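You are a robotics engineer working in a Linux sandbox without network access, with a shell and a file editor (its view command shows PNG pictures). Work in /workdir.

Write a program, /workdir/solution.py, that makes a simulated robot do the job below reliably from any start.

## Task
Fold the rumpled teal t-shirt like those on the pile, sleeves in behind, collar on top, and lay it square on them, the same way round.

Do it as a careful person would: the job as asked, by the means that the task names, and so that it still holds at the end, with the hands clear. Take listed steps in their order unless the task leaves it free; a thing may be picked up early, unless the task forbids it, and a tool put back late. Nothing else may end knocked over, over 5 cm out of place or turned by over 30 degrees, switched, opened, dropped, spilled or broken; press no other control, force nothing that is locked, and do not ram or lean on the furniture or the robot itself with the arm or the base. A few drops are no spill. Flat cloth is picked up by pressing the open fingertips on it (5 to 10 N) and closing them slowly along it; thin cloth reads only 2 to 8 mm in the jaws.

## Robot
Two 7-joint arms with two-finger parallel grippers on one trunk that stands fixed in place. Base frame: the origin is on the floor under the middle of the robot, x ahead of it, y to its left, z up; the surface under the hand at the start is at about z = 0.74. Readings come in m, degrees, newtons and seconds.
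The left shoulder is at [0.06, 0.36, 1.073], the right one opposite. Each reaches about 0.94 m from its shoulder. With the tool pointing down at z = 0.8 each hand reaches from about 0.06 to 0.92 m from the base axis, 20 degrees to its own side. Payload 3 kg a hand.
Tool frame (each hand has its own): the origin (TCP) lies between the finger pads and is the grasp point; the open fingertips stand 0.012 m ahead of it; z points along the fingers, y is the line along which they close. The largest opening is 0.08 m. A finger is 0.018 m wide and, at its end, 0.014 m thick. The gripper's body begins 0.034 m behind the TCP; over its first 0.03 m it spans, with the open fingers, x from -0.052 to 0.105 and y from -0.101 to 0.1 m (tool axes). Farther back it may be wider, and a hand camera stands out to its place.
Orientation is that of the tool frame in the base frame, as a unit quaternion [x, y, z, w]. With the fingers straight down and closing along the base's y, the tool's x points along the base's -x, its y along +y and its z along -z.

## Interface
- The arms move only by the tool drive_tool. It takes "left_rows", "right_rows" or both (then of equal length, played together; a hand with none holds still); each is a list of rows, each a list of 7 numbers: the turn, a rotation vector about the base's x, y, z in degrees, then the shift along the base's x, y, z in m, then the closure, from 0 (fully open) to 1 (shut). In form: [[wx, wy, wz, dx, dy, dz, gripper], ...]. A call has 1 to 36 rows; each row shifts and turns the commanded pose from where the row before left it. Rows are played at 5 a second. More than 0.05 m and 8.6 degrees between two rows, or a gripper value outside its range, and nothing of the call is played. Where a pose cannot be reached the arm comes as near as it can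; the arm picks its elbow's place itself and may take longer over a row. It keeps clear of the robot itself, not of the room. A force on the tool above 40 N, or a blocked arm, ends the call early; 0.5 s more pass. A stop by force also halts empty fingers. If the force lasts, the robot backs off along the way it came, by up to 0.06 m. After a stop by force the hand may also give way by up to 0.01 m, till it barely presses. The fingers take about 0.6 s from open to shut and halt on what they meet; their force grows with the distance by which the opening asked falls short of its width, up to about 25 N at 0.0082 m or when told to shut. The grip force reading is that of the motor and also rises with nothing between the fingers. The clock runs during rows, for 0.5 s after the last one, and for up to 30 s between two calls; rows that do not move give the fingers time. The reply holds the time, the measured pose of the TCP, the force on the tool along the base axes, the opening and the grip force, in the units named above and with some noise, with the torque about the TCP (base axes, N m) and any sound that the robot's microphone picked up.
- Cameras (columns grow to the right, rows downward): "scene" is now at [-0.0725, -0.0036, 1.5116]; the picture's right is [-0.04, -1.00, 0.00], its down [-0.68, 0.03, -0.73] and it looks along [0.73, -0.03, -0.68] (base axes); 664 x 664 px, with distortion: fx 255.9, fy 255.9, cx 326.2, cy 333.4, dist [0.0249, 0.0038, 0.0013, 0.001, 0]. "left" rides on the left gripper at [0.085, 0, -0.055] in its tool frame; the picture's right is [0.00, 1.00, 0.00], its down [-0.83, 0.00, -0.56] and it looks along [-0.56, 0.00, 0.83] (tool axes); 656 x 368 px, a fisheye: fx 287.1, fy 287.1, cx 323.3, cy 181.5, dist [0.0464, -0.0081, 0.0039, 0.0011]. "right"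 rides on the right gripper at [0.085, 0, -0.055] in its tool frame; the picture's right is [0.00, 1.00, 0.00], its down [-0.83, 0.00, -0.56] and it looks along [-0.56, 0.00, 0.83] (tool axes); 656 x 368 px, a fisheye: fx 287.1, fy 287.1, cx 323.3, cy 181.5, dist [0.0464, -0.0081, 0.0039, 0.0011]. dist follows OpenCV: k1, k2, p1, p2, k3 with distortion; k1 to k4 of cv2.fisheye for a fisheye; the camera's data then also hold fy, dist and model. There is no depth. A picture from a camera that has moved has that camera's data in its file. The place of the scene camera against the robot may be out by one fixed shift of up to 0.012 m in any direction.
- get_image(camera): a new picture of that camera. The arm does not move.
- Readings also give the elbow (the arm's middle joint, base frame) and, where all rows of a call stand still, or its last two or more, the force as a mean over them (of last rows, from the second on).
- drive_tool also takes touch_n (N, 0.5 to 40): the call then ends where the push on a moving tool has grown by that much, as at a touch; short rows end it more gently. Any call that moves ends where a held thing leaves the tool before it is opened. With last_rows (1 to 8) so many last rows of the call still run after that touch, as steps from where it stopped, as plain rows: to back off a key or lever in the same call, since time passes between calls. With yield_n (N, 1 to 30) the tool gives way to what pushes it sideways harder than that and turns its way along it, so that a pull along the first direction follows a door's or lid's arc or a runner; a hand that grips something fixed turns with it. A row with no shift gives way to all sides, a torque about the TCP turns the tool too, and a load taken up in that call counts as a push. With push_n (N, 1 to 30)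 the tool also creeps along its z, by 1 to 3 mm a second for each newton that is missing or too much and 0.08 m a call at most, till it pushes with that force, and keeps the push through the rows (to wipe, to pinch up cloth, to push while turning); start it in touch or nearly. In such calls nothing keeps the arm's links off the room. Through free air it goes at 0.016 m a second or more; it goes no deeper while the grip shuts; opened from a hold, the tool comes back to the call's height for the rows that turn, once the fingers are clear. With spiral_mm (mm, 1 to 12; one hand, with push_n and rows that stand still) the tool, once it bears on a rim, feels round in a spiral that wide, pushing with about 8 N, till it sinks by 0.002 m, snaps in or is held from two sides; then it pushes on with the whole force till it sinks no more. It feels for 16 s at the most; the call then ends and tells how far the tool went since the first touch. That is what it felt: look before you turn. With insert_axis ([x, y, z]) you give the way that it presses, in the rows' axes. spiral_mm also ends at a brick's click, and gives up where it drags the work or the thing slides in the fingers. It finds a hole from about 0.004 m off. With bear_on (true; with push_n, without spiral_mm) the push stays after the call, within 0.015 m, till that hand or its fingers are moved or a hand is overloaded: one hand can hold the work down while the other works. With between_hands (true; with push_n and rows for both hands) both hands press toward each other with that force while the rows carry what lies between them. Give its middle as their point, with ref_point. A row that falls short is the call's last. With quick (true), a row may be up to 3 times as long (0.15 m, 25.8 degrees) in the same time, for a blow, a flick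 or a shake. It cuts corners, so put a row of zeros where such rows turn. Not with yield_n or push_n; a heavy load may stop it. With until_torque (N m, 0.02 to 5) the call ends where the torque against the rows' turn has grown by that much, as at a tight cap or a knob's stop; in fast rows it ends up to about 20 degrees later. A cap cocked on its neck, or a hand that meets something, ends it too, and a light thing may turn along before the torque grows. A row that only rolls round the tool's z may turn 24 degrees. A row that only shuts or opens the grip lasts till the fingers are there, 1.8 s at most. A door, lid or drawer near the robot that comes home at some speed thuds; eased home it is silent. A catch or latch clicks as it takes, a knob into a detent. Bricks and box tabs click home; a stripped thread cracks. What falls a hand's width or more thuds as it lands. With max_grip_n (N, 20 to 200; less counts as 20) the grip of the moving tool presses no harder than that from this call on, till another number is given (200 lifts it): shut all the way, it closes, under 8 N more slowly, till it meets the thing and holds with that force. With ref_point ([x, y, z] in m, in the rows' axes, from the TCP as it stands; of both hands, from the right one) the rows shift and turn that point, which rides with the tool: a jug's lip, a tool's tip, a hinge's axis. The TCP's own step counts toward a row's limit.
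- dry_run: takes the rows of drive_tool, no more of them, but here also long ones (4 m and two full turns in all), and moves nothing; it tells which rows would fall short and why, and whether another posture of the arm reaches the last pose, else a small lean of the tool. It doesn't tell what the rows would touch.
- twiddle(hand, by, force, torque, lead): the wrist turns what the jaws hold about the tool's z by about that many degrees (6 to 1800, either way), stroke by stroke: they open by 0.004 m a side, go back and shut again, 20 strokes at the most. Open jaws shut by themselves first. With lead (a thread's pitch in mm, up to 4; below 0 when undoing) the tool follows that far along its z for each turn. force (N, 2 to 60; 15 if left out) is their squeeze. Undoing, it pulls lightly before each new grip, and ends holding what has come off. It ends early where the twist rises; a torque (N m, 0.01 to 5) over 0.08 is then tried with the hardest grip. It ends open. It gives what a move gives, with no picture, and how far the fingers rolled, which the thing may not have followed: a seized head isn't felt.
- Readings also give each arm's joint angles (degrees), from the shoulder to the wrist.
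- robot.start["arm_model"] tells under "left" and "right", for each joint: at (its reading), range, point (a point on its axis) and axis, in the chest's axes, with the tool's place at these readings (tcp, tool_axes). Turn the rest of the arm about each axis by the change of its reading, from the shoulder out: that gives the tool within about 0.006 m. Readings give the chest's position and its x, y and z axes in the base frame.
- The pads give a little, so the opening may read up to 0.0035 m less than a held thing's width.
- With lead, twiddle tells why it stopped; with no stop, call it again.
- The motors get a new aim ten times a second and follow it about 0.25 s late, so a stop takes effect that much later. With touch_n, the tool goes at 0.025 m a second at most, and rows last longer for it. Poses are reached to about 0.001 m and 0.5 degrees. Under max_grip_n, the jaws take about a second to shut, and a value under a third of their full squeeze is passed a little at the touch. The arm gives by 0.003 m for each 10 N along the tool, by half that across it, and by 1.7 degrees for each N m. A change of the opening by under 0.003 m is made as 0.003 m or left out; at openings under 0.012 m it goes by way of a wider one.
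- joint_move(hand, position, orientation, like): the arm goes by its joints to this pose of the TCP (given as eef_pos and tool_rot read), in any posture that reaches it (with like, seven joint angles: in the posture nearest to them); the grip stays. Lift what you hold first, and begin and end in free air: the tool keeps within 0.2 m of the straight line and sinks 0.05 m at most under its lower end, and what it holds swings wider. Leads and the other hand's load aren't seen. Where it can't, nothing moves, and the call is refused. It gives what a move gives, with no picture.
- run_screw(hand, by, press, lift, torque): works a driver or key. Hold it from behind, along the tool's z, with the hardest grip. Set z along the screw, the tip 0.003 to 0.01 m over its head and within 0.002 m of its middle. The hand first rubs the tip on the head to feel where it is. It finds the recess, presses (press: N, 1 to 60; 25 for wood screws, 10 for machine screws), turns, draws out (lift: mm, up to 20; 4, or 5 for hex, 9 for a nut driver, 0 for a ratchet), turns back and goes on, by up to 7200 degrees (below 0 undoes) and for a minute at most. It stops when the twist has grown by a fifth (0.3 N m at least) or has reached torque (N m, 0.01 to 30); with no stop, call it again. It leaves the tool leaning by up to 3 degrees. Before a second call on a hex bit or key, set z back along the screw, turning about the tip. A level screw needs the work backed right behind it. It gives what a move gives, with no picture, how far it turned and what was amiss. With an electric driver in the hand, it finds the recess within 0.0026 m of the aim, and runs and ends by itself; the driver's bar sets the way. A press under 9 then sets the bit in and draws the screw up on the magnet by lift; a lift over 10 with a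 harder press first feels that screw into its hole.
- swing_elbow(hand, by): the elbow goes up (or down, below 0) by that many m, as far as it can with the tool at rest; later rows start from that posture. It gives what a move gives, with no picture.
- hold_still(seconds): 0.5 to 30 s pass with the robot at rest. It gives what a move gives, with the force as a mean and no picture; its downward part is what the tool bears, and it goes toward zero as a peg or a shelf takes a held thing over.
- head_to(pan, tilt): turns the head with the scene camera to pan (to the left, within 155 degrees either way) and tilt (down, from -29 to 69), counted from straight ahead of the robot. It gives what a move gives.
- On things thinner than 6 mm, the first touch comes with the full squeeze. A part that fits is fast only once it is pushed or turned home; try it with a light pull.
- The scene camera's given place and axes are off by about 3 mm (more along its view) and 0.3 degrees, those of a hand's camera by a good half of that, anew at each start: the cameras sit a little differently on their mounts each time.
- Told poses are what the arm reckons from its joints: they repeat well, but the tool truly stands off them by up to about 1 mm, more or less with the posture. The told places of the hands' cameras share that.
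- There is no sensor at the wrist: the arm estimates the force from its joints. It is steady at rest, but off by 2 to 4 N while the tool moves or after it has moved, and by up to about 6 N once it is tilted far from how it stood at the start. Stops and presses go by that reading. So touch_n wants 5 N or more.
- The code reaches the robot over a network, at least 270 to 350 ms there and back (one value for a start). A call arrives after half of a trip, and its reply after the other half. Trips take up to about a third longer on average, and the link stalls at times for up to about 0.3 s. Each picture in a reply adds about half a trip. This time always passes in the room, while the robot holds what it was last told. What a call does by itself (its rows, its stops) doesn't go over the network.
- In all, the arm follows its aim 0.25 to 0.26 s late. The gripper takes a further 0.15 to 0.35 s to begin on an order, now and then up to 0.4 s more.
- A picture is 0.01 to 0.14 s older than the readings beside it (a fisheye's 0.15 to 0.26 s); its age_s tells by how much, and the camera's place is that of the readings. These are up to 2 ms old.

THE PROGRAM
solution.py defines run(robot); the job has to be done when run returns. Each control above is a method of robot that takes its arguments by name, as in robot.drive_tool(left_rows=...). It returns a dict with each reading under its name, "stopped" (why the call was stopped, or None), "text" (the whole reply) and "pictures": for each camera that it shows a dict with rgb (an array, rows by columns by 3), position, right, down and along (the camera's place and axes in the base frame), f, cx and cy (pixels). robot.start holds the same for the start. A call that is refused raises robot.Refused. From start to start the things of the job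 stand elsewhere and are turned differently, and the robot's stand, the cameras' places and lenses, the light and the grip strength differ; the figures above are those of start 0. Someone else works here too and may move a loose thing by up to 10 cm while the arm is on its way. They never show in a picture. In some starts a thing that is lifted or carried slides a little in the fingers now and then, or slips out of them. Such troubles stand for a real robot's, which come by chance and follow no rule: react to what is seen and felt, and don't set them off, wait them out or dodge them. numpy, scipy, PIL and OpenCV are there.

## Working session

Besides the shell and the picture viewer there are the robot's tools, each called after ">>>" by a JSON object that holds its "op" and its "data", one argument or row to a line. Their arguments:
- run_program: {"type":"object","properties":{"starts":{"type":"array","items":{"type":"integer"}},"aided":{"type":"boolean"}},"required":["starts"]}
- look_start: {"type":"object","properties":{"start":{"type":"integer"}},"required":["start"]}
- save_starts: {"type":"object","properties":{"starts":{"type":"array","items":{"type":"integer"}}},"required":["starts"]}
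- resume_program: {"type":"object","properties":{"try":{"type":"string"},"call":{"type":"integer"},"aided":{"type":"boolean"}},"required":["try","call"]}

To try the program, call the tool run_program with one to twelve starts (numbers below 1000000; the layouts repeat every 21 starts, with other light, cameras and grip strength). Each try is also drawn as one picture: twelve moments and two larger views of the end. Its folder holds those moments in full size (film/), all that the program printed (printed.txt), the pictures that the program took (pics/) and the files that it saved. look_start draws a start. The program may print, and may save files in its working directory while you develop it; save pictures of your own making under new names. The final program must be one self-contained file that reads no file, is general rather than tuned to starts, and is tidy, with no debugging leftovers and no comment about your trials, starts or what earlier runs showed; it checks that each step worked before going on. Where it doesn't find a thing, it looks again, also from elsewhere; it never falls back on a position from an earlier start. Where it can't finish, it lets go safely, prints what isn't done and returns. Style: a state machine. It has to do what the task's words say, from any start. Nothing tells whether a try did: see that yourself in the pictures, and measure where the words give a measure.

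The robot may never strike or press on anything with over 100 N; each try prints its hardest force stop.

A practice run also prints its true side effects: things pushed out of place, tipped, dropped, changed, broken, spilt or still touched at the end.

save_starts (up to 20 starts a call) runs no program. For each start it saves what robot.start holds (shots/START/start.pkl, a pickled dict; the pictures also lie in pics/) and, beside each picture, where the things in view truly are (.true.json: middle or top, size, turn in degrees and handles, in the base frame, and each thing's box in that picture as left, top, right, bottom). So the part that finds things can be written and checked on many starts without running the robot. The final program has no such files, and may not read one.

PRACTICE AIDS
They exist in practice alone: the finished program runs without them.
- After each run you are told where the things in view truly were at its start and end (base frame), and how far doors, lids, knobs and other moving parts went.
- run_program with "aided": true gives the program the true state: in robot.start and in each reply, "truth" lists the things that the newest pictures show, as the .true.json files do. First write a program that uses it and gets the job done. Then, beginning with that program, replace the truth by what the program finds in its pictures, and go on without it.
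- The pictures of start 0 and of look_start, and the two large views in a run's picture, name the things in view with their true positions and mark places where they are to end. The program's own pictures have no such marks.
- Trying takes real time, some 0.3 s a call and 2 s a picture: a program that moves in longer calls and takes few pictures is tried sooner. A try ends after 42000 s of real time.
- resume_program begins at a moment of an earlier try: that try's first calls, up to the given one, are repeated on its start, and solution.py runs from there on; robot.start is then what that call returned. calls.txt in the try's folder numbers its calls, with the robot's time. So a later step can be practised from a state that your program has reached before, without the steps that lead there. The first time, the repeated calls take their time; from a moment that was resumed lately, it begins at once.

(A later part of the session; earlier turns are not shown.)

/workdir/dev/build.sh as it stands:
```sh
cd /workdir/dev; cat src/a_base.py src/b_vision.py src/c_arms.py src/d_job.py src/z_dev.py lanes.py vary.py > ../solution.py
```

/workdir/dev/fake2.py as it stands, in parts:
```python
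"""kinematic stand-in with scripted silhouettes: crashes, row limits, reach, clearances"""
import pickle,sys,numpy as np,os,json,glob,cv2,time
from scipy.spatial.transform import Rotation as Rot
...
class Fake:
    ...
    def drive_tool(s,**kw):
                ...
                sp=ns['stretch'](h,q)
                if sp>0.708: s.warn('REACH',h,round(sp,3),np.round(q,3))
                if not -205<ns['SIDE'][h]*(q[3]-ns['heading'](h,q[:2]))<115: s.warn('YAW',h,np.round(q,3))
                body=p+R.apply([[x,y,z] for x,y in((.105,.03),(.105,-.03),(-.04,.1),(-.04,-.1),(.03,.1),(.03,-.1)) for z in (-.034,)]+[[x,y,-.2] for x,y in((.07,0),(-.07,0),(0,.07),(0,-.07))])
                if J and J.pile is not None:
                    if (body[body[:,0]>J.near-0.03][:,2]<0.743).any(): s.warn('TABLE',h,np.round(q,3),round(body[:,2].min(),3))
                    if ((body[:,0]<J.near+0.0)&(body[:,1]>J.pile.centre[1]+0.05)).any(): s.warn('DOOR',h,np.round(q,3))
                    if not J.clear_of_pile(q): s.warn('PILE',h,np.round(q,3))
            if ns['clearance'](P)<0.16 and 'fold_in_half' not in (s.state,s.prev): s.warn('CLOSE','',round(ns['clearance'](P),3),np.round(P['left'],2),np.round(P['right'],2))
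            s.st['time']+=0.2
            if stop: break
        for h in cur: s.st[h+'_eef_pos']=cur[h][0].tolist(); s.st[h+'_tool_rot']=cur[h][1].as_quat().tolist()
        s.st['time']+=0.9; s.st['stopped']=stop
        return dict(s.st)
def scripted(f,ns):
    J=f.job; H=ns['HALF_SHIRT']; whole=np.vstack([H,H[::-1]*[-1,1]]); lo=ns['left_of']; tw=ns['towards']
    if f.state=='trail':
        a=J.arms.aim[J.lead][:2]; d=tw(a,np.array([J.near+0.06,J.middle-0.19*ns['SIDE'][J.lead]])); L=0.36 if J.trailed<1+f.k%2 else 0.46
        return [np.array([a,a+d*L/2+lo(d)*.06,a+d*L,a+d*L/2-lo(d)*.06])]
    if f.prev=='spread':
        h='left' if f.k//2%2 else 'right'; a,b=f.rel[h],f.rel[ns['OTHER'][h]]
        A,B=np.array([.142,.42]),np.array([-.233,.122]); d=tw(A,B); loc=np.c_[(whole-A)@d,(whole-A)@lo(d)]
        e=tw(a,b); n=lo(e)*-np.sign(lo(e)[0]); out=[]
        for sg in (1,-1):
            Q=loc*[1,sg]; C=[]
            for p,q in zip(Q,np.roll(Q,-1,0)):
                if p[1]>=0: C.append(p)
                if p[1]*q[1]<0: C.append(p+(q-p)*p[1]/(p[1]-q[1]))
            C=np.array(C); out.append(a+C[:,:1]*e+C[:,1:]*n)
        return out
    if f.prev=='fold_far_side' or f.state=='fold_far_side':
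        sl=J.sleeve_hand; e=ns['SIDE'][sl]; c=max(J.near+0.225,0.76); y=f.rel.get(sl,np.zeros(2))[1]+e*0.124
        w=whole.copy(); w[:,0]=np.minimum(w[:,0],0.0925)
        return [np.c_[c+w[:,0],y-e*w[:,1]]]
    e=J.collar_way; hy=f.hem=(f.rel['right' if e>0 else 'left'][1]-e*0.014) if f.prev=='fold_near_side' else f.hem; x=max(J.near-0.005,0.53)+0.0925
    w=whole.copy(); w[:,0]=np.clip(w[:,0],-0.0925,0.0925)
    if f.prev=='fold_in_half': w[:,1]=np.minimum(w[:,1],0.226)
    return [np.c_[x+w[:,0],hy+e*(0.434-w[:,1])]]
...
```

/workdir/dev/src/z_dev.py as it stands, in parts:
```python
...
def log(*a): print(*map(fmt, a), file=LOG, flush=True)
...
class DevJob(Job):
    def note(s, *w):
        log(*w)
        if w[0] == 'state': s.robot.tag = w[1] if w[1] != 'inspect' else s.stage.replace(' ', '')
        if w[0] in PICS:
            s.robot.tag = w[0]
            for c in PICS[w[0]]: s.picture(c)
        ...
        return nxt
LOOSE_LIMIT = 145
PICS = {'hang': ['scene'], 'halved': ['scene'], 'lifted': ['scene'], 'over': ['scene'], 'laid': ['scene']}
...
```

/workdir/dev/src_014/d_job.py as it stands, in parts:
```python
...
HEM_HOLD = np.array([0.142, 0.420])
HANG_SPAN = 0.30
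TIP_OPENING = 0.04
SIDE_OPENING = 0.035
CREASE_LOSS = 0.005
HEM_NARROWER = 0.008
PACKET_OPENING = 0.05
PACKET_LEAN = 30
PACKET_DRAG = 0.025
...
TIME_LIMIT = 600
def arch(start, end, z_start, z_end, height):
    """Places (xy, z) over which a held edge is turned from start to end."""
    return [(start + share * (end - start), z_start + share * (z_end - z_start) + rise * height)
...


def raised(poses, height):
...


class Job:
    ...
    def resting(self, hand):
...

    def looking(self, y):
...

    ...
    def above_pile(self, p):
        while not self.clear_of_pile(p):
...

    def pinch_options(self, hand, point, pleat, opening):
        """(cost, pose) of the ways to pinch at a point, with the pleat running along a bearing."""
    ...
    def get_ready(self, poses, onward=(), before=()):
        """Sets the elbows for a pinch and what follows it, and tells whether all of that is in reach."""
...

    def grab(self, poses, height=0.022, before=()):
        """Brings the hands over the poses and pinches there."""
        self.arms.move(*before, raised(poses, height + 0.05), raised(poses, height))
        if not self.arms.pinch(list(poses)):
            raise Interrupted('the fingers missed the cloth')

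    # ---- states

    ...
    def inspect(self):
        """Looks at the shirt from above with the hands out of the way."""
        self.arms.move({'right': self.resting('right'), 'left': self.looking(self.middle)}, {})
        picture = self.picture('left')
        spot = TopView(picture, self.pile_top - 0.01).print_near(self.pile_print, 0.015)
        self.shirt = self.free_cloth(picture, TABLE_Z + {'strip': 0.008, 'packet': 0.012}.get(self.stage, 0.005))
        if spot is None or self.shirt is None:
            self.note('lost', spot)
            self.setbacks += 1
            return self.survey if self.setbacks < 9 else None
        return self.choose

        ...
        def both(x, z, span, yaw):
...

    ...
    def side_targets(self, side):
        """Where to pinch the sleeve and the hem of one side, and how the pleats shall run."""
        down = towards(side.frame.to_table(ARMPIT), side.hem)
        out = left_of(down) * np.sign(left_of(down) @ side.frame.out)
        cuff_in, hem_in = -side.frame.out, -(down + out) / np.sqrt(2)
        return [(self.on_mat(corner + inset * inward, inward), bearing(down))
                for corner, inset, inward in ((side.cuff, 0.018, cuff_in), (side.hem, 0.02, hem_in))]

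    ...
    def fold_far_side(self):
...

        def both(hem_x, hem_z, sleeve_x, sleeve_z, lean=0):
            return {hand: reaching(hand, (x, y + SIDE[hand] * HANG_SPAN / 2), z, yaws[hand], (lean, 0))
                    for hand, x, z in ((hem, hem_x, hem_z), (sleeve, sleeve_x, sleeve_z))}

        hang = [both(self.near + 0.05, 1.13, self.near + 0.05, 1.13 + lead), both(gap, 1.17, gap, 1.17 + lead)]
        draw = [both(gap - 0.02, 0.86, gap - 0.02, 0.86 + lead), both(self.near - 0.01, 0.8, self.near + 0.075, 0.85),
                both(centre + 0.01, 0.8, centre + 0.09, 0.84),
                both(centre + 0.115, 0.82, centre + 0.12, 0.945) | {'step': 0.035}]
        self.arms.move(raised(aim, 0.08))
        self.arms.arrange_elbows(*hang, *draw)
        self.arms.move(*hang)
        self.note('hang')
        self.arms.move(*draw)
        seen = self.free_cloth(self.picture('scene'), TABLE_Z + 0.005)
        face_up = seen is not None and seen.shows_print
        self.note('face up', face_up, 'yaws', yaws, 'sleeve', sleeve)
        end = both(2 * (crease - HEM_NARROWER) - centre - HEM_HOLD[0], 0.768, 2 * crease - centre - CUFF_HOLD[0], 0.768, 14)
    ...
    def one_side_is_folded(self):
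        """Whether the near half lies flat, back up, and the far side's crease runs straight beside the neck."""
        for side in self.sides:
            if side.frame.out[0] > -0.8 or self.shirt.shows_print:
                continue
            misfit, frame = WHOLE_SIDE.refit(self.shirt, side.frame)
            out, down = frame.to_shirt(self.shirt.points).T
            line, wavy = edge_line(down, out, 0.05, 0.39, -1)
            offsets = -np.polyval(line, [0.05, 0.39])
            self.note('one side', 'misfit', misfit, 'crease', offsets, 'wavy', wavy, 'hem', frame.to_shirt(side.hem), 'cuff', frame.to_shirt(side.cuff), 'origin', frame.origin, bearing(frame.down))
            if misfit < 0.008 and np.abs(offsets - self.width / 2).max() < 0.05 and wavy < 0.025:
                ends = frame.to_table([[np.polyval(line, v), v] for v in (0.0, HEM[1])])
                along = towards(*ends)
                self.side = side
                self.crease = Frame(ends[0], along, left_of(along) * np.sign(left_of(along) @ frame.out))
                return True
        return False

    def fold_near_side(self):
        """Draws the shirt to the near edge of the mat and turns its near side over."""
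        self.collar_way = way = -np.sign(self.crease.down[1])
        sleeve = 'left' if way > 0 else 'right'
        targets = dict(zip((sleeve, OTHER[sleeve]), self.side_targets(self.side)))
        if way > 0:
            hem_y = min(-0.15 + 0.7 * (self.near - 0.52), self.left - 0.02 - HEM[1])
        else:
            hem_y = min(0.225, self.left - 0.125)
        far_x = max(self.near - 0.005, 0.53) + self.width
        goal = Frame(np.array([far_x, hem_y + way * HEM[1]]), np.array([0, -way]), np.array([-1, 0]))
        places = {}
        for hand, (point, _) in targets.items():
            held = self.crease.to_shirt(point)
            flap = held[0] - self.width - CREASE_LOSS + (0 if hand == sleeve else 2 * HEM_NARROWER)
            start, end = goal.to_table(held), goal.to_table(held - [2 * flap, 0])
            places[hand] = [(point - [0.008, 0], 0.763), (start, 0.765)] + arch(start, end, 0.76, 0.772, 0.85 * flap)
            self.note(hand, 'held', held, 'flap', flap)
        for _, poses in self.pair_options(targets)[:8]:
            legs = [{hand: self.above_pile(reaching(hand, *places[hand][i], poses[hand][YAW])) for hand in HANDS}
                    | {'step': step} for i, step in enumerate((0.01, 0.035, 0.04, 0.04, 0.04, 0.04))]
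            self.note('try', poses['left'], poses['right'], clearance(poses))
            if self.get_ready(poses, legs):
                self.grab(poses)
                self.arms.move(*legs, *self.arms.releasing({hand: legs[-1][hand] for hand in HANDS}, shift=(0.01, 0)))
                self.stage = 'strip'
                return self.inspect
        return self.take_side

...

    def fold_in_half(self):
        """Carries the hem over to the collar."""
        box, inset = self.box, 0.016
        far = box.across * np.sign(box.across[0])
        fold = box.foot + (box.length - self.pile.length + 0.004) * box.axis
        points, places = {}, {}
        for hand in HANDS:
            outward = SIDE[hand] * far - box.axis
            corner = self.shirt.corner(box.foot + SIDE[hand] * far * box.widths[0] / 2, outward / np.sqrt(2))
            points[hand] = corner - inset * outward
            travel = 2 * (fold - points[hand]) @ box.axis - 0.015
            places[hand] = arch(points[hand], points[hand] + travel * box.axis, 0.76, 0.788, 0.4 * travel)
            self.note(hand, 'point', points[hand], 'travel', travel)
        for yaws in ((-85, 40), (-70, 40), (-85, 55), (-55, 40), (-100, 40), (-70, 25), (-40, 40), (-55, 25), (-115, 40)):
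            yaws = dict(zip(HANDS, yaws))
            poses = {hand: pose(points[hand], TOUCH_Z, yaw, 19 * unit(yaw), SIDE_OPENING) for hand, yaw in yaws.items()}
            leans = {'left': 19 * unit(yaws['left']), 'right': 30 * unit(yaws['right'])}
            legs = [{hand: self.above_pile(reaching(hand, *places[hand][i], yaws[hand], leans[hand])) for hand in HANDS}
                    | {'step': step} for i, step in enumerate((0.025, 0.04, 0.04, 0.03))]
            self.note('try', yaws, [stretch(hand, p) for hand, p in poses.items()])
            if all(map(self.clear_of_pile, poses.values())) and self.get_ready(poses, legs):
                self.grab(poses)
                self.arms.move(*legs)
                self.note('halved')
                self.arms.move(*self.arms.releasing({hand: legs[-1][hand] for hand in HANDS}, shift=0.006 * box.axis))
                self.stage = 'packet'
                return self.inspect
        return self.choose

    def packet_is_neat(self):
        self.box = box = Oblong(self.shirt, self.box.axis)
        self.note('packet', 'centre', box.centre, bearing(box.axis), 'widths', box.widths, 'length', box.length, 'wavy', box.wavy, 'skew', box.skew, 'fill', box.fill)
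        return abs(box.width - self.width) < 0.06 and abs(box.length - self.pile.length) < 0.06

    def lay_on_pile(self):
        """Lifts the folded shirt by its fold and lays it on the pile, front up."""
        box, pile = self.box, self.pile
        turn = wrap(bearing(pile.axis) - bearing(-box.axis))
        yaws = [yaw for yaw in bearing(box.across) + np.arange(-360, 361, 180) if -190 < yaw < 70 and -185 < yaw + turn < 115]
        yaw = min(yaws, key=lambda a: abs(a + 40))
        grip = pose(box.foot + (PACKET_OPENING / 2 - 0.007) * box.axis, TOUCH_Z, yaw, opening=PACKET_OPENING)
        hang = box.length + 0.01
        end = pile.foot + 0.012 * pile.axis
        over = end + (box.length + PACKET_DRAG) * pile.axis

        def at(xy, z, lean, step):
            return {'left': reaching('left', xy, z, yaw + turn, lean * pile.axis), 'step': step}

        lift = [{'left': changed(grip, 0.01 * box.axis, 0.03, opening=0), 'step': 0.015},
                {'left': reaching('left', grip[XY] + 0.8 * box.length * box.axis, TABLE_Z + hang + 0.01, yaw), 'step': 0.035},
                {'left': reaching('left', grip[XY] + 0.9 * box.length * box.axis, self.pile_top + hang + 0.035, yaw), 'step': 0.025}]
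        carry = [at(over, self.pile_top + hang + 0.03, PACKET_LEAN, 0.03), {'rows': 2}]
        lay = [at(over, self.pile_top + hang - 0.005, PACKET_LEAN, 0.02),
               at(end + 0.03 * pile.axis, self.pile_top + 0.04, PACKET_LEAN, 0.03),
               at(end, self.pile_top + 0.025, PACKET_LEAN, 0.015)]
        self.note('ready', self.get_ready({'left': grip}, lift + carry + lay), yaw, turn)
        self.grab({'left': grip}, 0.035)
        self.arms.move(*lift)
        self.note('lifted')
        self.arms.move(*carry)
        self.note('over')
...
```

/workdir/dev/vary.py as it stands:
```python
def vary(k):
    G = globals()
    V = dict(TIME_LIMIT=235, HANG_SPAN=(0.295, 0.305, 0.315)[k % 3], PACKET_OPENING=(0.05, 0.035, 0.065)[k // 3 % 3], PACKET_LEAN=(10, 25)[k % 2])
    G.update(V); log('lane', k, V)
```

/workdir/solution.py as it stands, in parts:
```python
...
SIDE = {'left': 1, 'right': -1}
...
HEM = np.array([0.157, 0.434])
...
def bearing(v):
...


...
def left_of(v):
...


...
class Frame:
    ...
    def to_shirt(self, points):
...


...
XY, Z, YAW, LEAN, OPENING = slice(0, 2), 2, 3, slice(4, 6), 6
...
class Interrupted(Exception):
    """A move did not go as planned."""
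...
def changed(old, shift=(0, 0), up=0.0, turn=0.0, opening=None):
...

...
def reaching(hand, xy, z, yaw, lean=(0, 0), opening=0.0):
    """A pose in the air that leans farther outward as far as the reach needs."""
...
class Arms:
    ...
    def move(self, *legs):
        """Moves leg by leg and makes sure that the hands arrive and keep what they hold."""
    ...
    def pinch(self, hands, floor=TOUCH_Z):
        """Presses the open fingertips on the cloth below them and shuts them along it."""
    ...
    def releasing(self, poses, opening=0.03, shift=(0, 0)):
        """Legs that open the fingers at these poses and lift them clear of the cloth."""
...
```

View /workdir/dev/o.png

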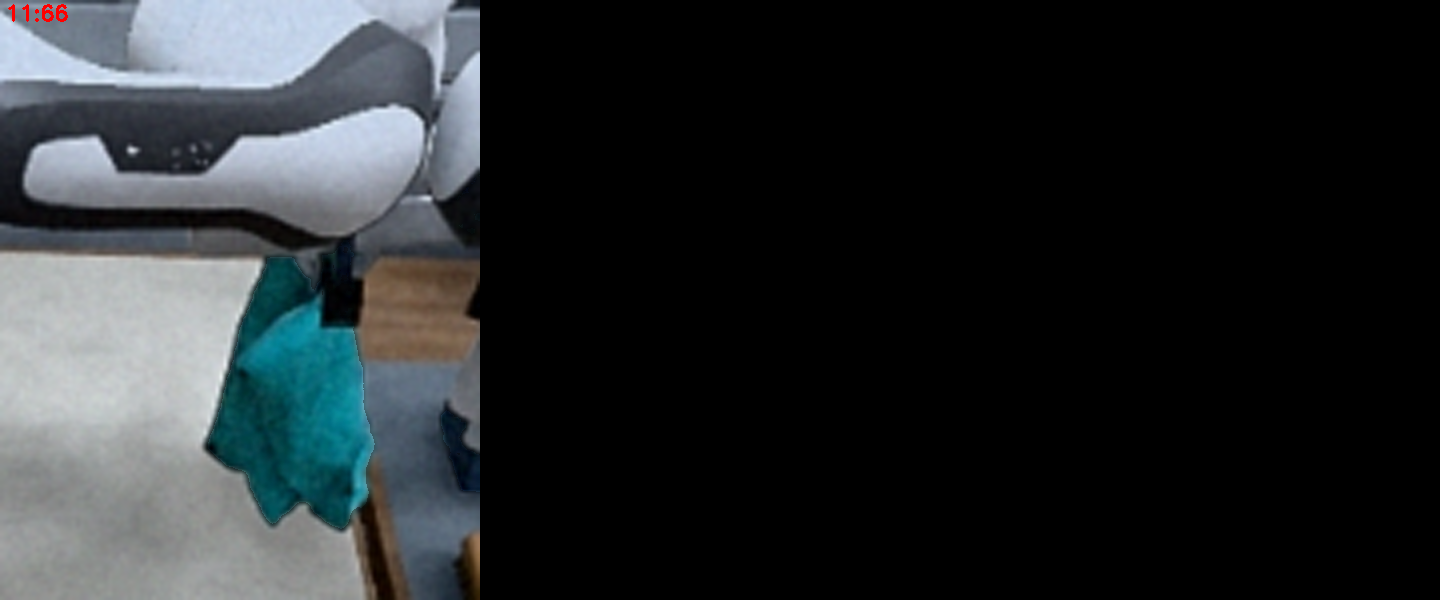

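```bash
cd /workdir/dev; python3 - <<'E'
s=open('src/d_job.py').read()
def rep(a,b):
    global s
    assert s.count(a)==1,(s.count(a),a); s=s.replace(a,b)
rep("HANG_SPAN = 0.30\n","HANG_SPAN = 0.29\nSLACK_SPAN = 0.24\nHEM_DIP = 0.02\nHALF_OPENING = 0.035\nHALF_ARCH = 0.1\nHALF_SWEEP = 0.02\n")
rep("CREASE_LOSS = 0.005\nHEM_NARROWER = 0.008","CREASE_LOSS = 0.011\nHEM_NARROWER = 0.004")
rep('''        if not self.arms.pinch(list(poses)):
            raise Interrupted('the fingers missed the cloth')
''','''        if not self.arms.pinch(list(poses)):
            self.arms.move(*self.arms.releasing({hand: self.arms.aim[hand] for hand in poses}))
            raise Interrupted('the fingers missed the cloth')
''')
rep('''        self.arms.move({'right': self.resting('right'), 'left': self.looking(self.middle)}, {})
''','''        aside = changed(self.resting('right'), (-0.08, -0.18) if self.stage in ('strip', 'packet') else (0, 0))
        self.arms.move({'right': aside, 'left': self.looking(self.middle)}, {})
''')
rep('''        out = left_of(down) * np.sign(left_of(down) @ side.frame.out)
        cuff_in, hem_in = -side.frame.out, -(down + out) / np.sqrt(2)
''','''        cuff_in, hem_in = -side.frame.out, self.shirt.inward(side.hem)
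''')
a=s.index("        def both(hem_x, hem_z"); b=s.index("        self.arms.move(raised(aim, 0.08))")
s=s[:a]+'''        def both(hem_x, hem_z, sleeve_x, sleeve_z, lean=0, span=HANG_SPAN):
            inward = 150 * (HANG_SPAN - span)
            return {hand: reaching(hand, (x, y + SIDE[hand] * span / 2), z, yaws[hand], (lean, -SIDE[hand] * inward))
                    for hand, x, z in ((hem, hem_x, hem_z), (sleeve, sleeve_x, sleeve_z))}

        hang = [both(self.near + 0.05, 1.13, self.near + 0.05, 1.13 + lead, span=SLACK_SPAN),
                both(gap, 1.17 - HEM_DIP, gap, 1.17 + lead, span=SLACK_SPAN)]
        draw = [both(gap - 0.02, 0.86, gap - 0.02, 0.86 + lead, span=HANG_SPAN - 0.02),
                both(self.near - 0.01, 0.8, self.near + 0.075, 0.85), both(centre + 0.01, 0.8, centre + 0.09, 0.84),
                both(centre + 0.115, 0.82, centre + 0.12, 0.945) | {'step': 0.035}]
'''+s[b:]
rep("if misfit < 0.008 and np.abs(offsets - self.width / 2).max() < 0.05 and wavy < 0.025:","if misfit < 0.008 and np.abs(offsets - self.width / 2).max() < 0.04 and wavy < 0.025 and frame.to_shirt(side.hem)[1] > 0.405:")
rep('''        if way > 0:
            hem_y = min(-0.15 + 0.7 * (self.near - 0.52), self.left - 0.02 - HEM[1])
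        else:
            hem_y = min(0.225, self.left - 0.125)
        far_x = max(self.near - 0.005, 0.53) + self.width
''','''        hem_y = min(-0.13, self.left - 0.04 - HEM[1]) if way > 0 else max(0.23, self.right + 0.035 + HEM[1])
        far_x = max(self.near + 0.012, 0.545) + self.width
''')
a=s.index("    def fold_in_half("); b=s.index("    def packet_is_neat(")
s=s[:a]+'''    def fold_in_half(self):
        """Carries the middle of the hem over to the collar."""
        box = self.box
        point = box.foot + (HALF_OPENING / 2 - 0.004) * box.axis
        fold = box.foot + (box.length - self.pile.length + 0.02) * box.axis
        end = 2 * fold - point - 0.015 * box.axis
        places = zip(arch(point, end, 0.765, 0.785, HALF_ARCH), (0, 10, 25, 28), (0.025, 0.04, 0.04, 0.03))
        places = [(xy, z, -tilt * box.axis, step) for (xy, z), tilt, step in places]
        for _, grip in self.pinch_options('left', point, bearing(box.across), HALF_OPENING)[:4]:
            legs = [{'left': self.above_pile(reaching('left', xy, z, grip[YAW], lean)), 'step': step}
                    for xy, z, lean, step in places]
            self.note('half', grip, legs[-1]['left'])
            if self.get_ready({'left': grip}, legs):
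                self.grab({'left': grip}, 0.03)
                self.arms.move(*legs)
                self.note('halved')
                self.arms.move(*self.arms.releasing({'left': legs[-1]['left']}, shift=HALF_SWEEP * box.axis))
                self.stage = 'packet'
                return self.inspect
        return self.choose

'''+s[b:]
rep("hang = box.length + 0.01\n","hang = box.length + 0.025\n")
rep("over = end + (box.length + PACKET_DRAG) * pile.axis","over = end + (hang + PACKET_DRAG - 0.01) * pile.axis")
rep("at(over, self.pile_top + hang + 0.03, PACKET_LEAN, 0.03)","at(over, self.pile_top + hang + 0.02, PACKET_LEAN, 0.03)")
rep("at(over, self.pile_top + hang - 0.005, PACKET_LEAN, 0.02)","at(over, self.pile_top + hang - 0.015, PACKET_LEAN, 0.02)")
open('src/d_job.py','w').write(s)
open('vary.py','w').write('''def vary(k):
    G = globals()
    b = k in (1, 4, 5, 6, 9, 11)
    V = dict(TIME_LIMIT=235, SLACK_SPAN=(0.24, 0.2)[b], HEM_DIP=(0.02, 0.06)[b], HALF_ARCH=(0.07, 0.13)[k % 2], HALF_SWEEP=(0.01, 0.03)[k // 2 % 2],
             PACKET_OPENING=(0.05, 0.07, 0.035)[k % 3], PACKET_LEAN=(25, 10)[k in (2, 8, 3, 4, 10)])
    G.update(V); log('lane', k, V)
''')
s=open('fake2.py').read()
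s=s.replace("max(J.near-0.005,0.53)","max(J.near+0.012,0.545)").replace("0.226","0.21").replace(" and 'fold_in_half' not in (s.state,s.prev)","").replace("ns['clearance'](P)<0.16","ns['clearance'](P)<0.2")
s=s.replace("import pickle,sys,numpy as np","import numpy; numpy.set_printoptions(suppress=True,linewidth=200)\nimport pickle,sys,numpy as np")
open('fake2.py','w').write(s)
E
sed -i 's/LOOSE_LIMIT = 145/LOOSE_LIMIT = 150/' src/z_dev.py; sh build.sh; python3 fake2.py /workdir/solution.py 0 1 2 3 6 7 8 9 2>&1 | cut -c1-200 | grep -vE '^      (take_tip|trail|spread)'; grep -l Traceback /tmp/fk/log*.txt; grep -h '^half\|^ready' /tmp/fk/log[0-9].txt
```

```text
0 time 178 cpu 6.2 verify [('survey', 'l', 1), ('fold_in_half', 'l', -9), ('lay_on_pile', 'l', -19)] 
1 time 168 cpu 5.3 verify [('fold_far_side', 'l', -1), ('lay_on_pile', 'l', -9)] 
   2 trail CLOSE  0.177 [  0.42   0.28   1.   -50.    -0.     0.     0.  ] [ 0.58  0.2   1.25 60.   16.38 17.54  0.  ]
   2 fold_in_half REACH left 0.715 [ 0.638 -0.206  0.788  0.6   17.6   11.683  0.   ]
2 time 157 cpu 5.1 verify [('survey', 'l', -18), ('trail', 'l', -1), ('spread', 'l', 1), ('fold_far_side', 'l', -1), ('fold_near_side', 'l', 1), ('lay_on_pile', 'l', -61)] 
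      fold_far_side (0.026, [-0.0, 0.38], [0.42, 0.14, 1.15], 4)
      lay_on_pile (0.021, [0.36, 0.33], [0.89, 0.44, 1.01], -42)
   3 take_side CLOSE  0.2 [ 0.82  0.27  0.83 38.53  0.    0.    0.  ] [ 0.54  0.15  0.83 38.53 14.86 11.84  0.  ]
   3 fold_far_side CLOSE  0.2 [ 0.82  0.27  0.79 38.53  0.    0.    0.  ] [ 0.54  0.15  0.79 38.53 14.86 11.84  0.  ]
   3 fold_in_half REACH left 0.712 [ 0.638 -0.193  0.788  0.6   16.32  13.247  0.   ]
3 time 198 cpu 6.3 verify [('spread', 'l', 3), ('fold_far_side', 'r', 3)] 
      lay_on_pile (0.021, [0.25, 0.41], [0.63, 0.53, 0.87], -2)
      verify (0.029, [0.24, 0.41], [0.63, 0.53, 0.88], -5)
   6 take_side CLOSE  0.199 [ 0.84  0.26  0.83 38.53  7.82  6.23  0.  ] [ 0.57  0.13  0.83 38.53 14.86 11.84  0.  ]
   6 fold_far_side CLOSE  0.199 [ 0.84  0.26  0.79 38.53  7.82  6.23  0.  ] [ 0.57  0.13  0.79 38.53 14.86 11.84  0.  ]
   6 fold_in_half REACH left 0.712 [ 0.673 -0.186  0.788  0.6   21.419  9.966  0.   ]
6 time 179 cpu 5.5 verify [('fold_far_side', 'l', 3), ('fold_far_side', 'r', 3), ('lay_on_pile', 'l', -47)] 
   7 trail CLOSE  0.198 [  0.48   0.29   1.   -50.    -0.     0.     0.  ] [ 0.64  0.18  1.23 52.26 21.65 20.2   0.  ]
   7 fold_in_half REACH left 0.712 [ 0.677 -0.206  0.788  0.6   25.671  5.707  0.   ]
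7 time 180 cpu 6.0 verify [('survey', 'l', -19), ('trail', 'l', 0), ('trail', 'l', 1), ('fold_far_side', 'l', 2), ('fold_far_side', 'r', -2), ('fold_near_side', 'l', -8), ('lay_on_pile', 'l', -60)] 
      lay_on_pile (0.024, [0.37, 0.32], [0.94, 0.44, 1.04], -46)
   8 trail CLOSE  0.175 [  0.42   0.28   1.   -50.    -0.     0.     0.  ] [ 0.58  0.2   1.25 60.   15.06 16.04  0.  ]
8 time 154 cpu 4.7 verify [('survey', 'l', -19), ('trail', 'l', -1), ('spread', 'l', 1), ('fold_in_half', 'l', -29), ('lay_on_pile', 'l', -38)] 
      fold_far_side (0.017, [-0.01, 0.39], [0.42, 0.14, 1.17], 3)
      fold_in_half (0.033, [0.29, 0.32], [0.64, 0.29, 0.81], -14)
      lay_on_pile (0.024, [0.36, 0.32], [0.89, 0.43, 1.01], -49)
   9 trail CLOSE  0.199 [  0.43   0.28   1.   -50.     0.    -0.     0.  ] [ 0.6   0.18  1.22 67.73 13.69 14.58  0.  ]
9 time 203 cpu 5.9 verify [('survey', 'l', -19), ('trail', 'l', -1), ('trail', 'l', 1), ('fold_in_half', 'l', -19), ('lay_on_pile', 'l', -29)] 
      fold_in_half (0.028, [0.29, 0.33], [0.64, 0.28, 0.81], -7)
      lay_on_pile (0.03, [0.35, 0.32], [0.89, 0.44, 1.04], -42)
half [0.675,-0.116,0.755,0.0,0.0,0.0,0.035] [0.675,0.273,0.785,0.0,-0.0,-28.0,0.0]
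ready True 0 89.75
half [0.638,-0.116,0.755,0.0,0.0,0.0,0.035] [0.638,0.284,0.785,0.0,0.0,-28.0,0.0]
ready True 0 90.15
half [0.638,0.216,0.755,0.0,0.0,0.0,0.035] [0.638,-0.176,0.785,0.0,17.6,11.683,0.0]
ready True 3.508e-15 -89.08
half [0.638,0.233,0.755,0.0,0.0,0.0,0.035] [0.638,-0.163,0.785,0.0,16.32,13.247,0.0]
ready True 3.508e-15 -89.59
half [0.673,0.229,0.755,0.0,0.0,0.0,0.035] [0.673,-0.156,0.785,0.0,21.419,9.966,0.0]
ready True 3.508e-15 -89.54
half [0.677,0.216,0.755,0.0,0.0,0.0,0.035] [0.677,-0.176,0.785,0.0,25.671,5.707,0.0]
ready True -2.194e-14 -89.41
half [0.638,-0.12,0.755,0.0,0.0,0.0,0.035] [0.638,0.281,0.809,0.0,-0.0,-28.0,0.0]
ready True 0 90.69
half [0.638,-0.118,0.755,0.0,0.0,0.0,0.035] [0.638,0.275,0.809,0.0,-0.0,-28.0,0.0]
ready True 0 90.74
```

```bash
cd /workdir; ls; ls dev dev/src; wc -l dev/src/* solution.py; cat dev/vary.py; cat dev/lanes.py; cat dev/build.sh
```

```text
dev
pics
runs
shots
solution.py
start0
dev:
big.py
build.sh
cam.py
common.py
dig.sh
e1.py
e2.py
e3.py
e4.py
e5.py
e6.py
e7.py
fake.py
fake2.py
ik.py
lanes.py
lib.py
o.png
replay.py
sc.py
seq.py
src
src_009
src_014
t1.py
t2.py
v0.py
v1.py
vary.py
vis.py

dev/src:
a_base.py
b_vision.py
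c_arms.py
d_job.py
z_dev.py
    47 dev/src/a_base.py
   292 dev/src/b_vision.py
   233 dev/src/c_arms.py
   482 dev/src/d_job.py
    49 dev/src/z_dev.py
  1113 solution.py
  2216 total
def vary(k):
    G = globals()
    b = k in (1, 4, 5, 6, 9, 11)
    V = dict(TIME_LIMIT=235, SLACK_SPAN=(0.24, 0.2)[b], HEM_DIP=(0.02, 0.06)[b], HALF_ARCH=(0.07, 0.13)[k % 2], HALF_SWEEP=(0.01, 0.03)[k // 2 % 2],
             PACKET_OPENING=(0.05, 0.07, 0.035)[k % 3], PACKET_LEAN=(25, 10)[k in (2, 8, 3, 4, 10)])
    G.update(V); log('lane', k, V)
LANES={(0.51, 0.32, 1.01, 0.55, -0.14, 1.06): 0, (0.43, 0.31, 1.07, 0.5, -0.17, 1.0): 1, (0.59, 0.24, 1.08, 0.65, -0.24, 1.08): 2, (0.54, 0.36, 1.05, 0.51, -0.13, 1.03): 3, (0.45, 0.25, 1.03, 0.6, -0.12, 1.05): 4, (0.57, 0.37, 1.04, 0.55, -0.13, 1.02): 5, (0.5, 0.35, 1.05, 0.64, -0.11, 1.07): 6, (0.58, 0.26, 1.07, 0.57, -0.22, 1.05): 7, (0.64, 0.25, 1.02, 0.56, -0.23, 1.02): 8, (0.6, 0.34, 1.08, 0.53, -0.26, 1.09): 9, (0.49, 0.17, 1.08, 0.65, -0.22, 1.03): 10, (0.47, 0.24, 1.02, 0.66, -0.21, 1.05): 11, (0.47, 0.25, 1.05, 0.62, -0.14, 1.04): 12, (0.57, 0.26, 1.06, 0.62, -0.2, 1.0): 13, (0.47, 0.27, 1.04, 0.62, -0.23, 1.0): 14, (0.52, 0.23, 1.07, 0.59, -0.24, 1.03): 15, (0.48, 0.25, 1.1, 0.5, -0.18, 1.09): 16, (0.56, 0.21, 1.01, 0.53, -0.27, 1.08): 17, (0.49, 0.29, 1.04, 0.64, -0.13, 1.01): 18, (0.52, 0.39, 1.09, 0.52, -0.09, 1.0): 19, (0.51, 0.25, 1.08, 0.56, -0.15, 1.07): 20, (0.48, 0.21, 1.07, 0.59, -0.2, 1.08): 21, (0.5, 0.29, 1.03, 0.66, -0.22, 1.04): 22, (0.61, 0.34, 1.0, 0.57, -0.24, 1.04): 42}
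def lane(robot):
    v=np.array(list(robot.start['left_eef_pos'])+list(robot.start['right_eef_pos']))
    return min(LANES.items(),key=lambda kv:np.linalg.norm(np.array(kv[0])-v))[1]
cd /workdir/dev; cat src/a_base.py src/b_vision.py src/c_arms.py src/d_job.py src/z_dev.py lanes.py vary.py > ../solution.py
```

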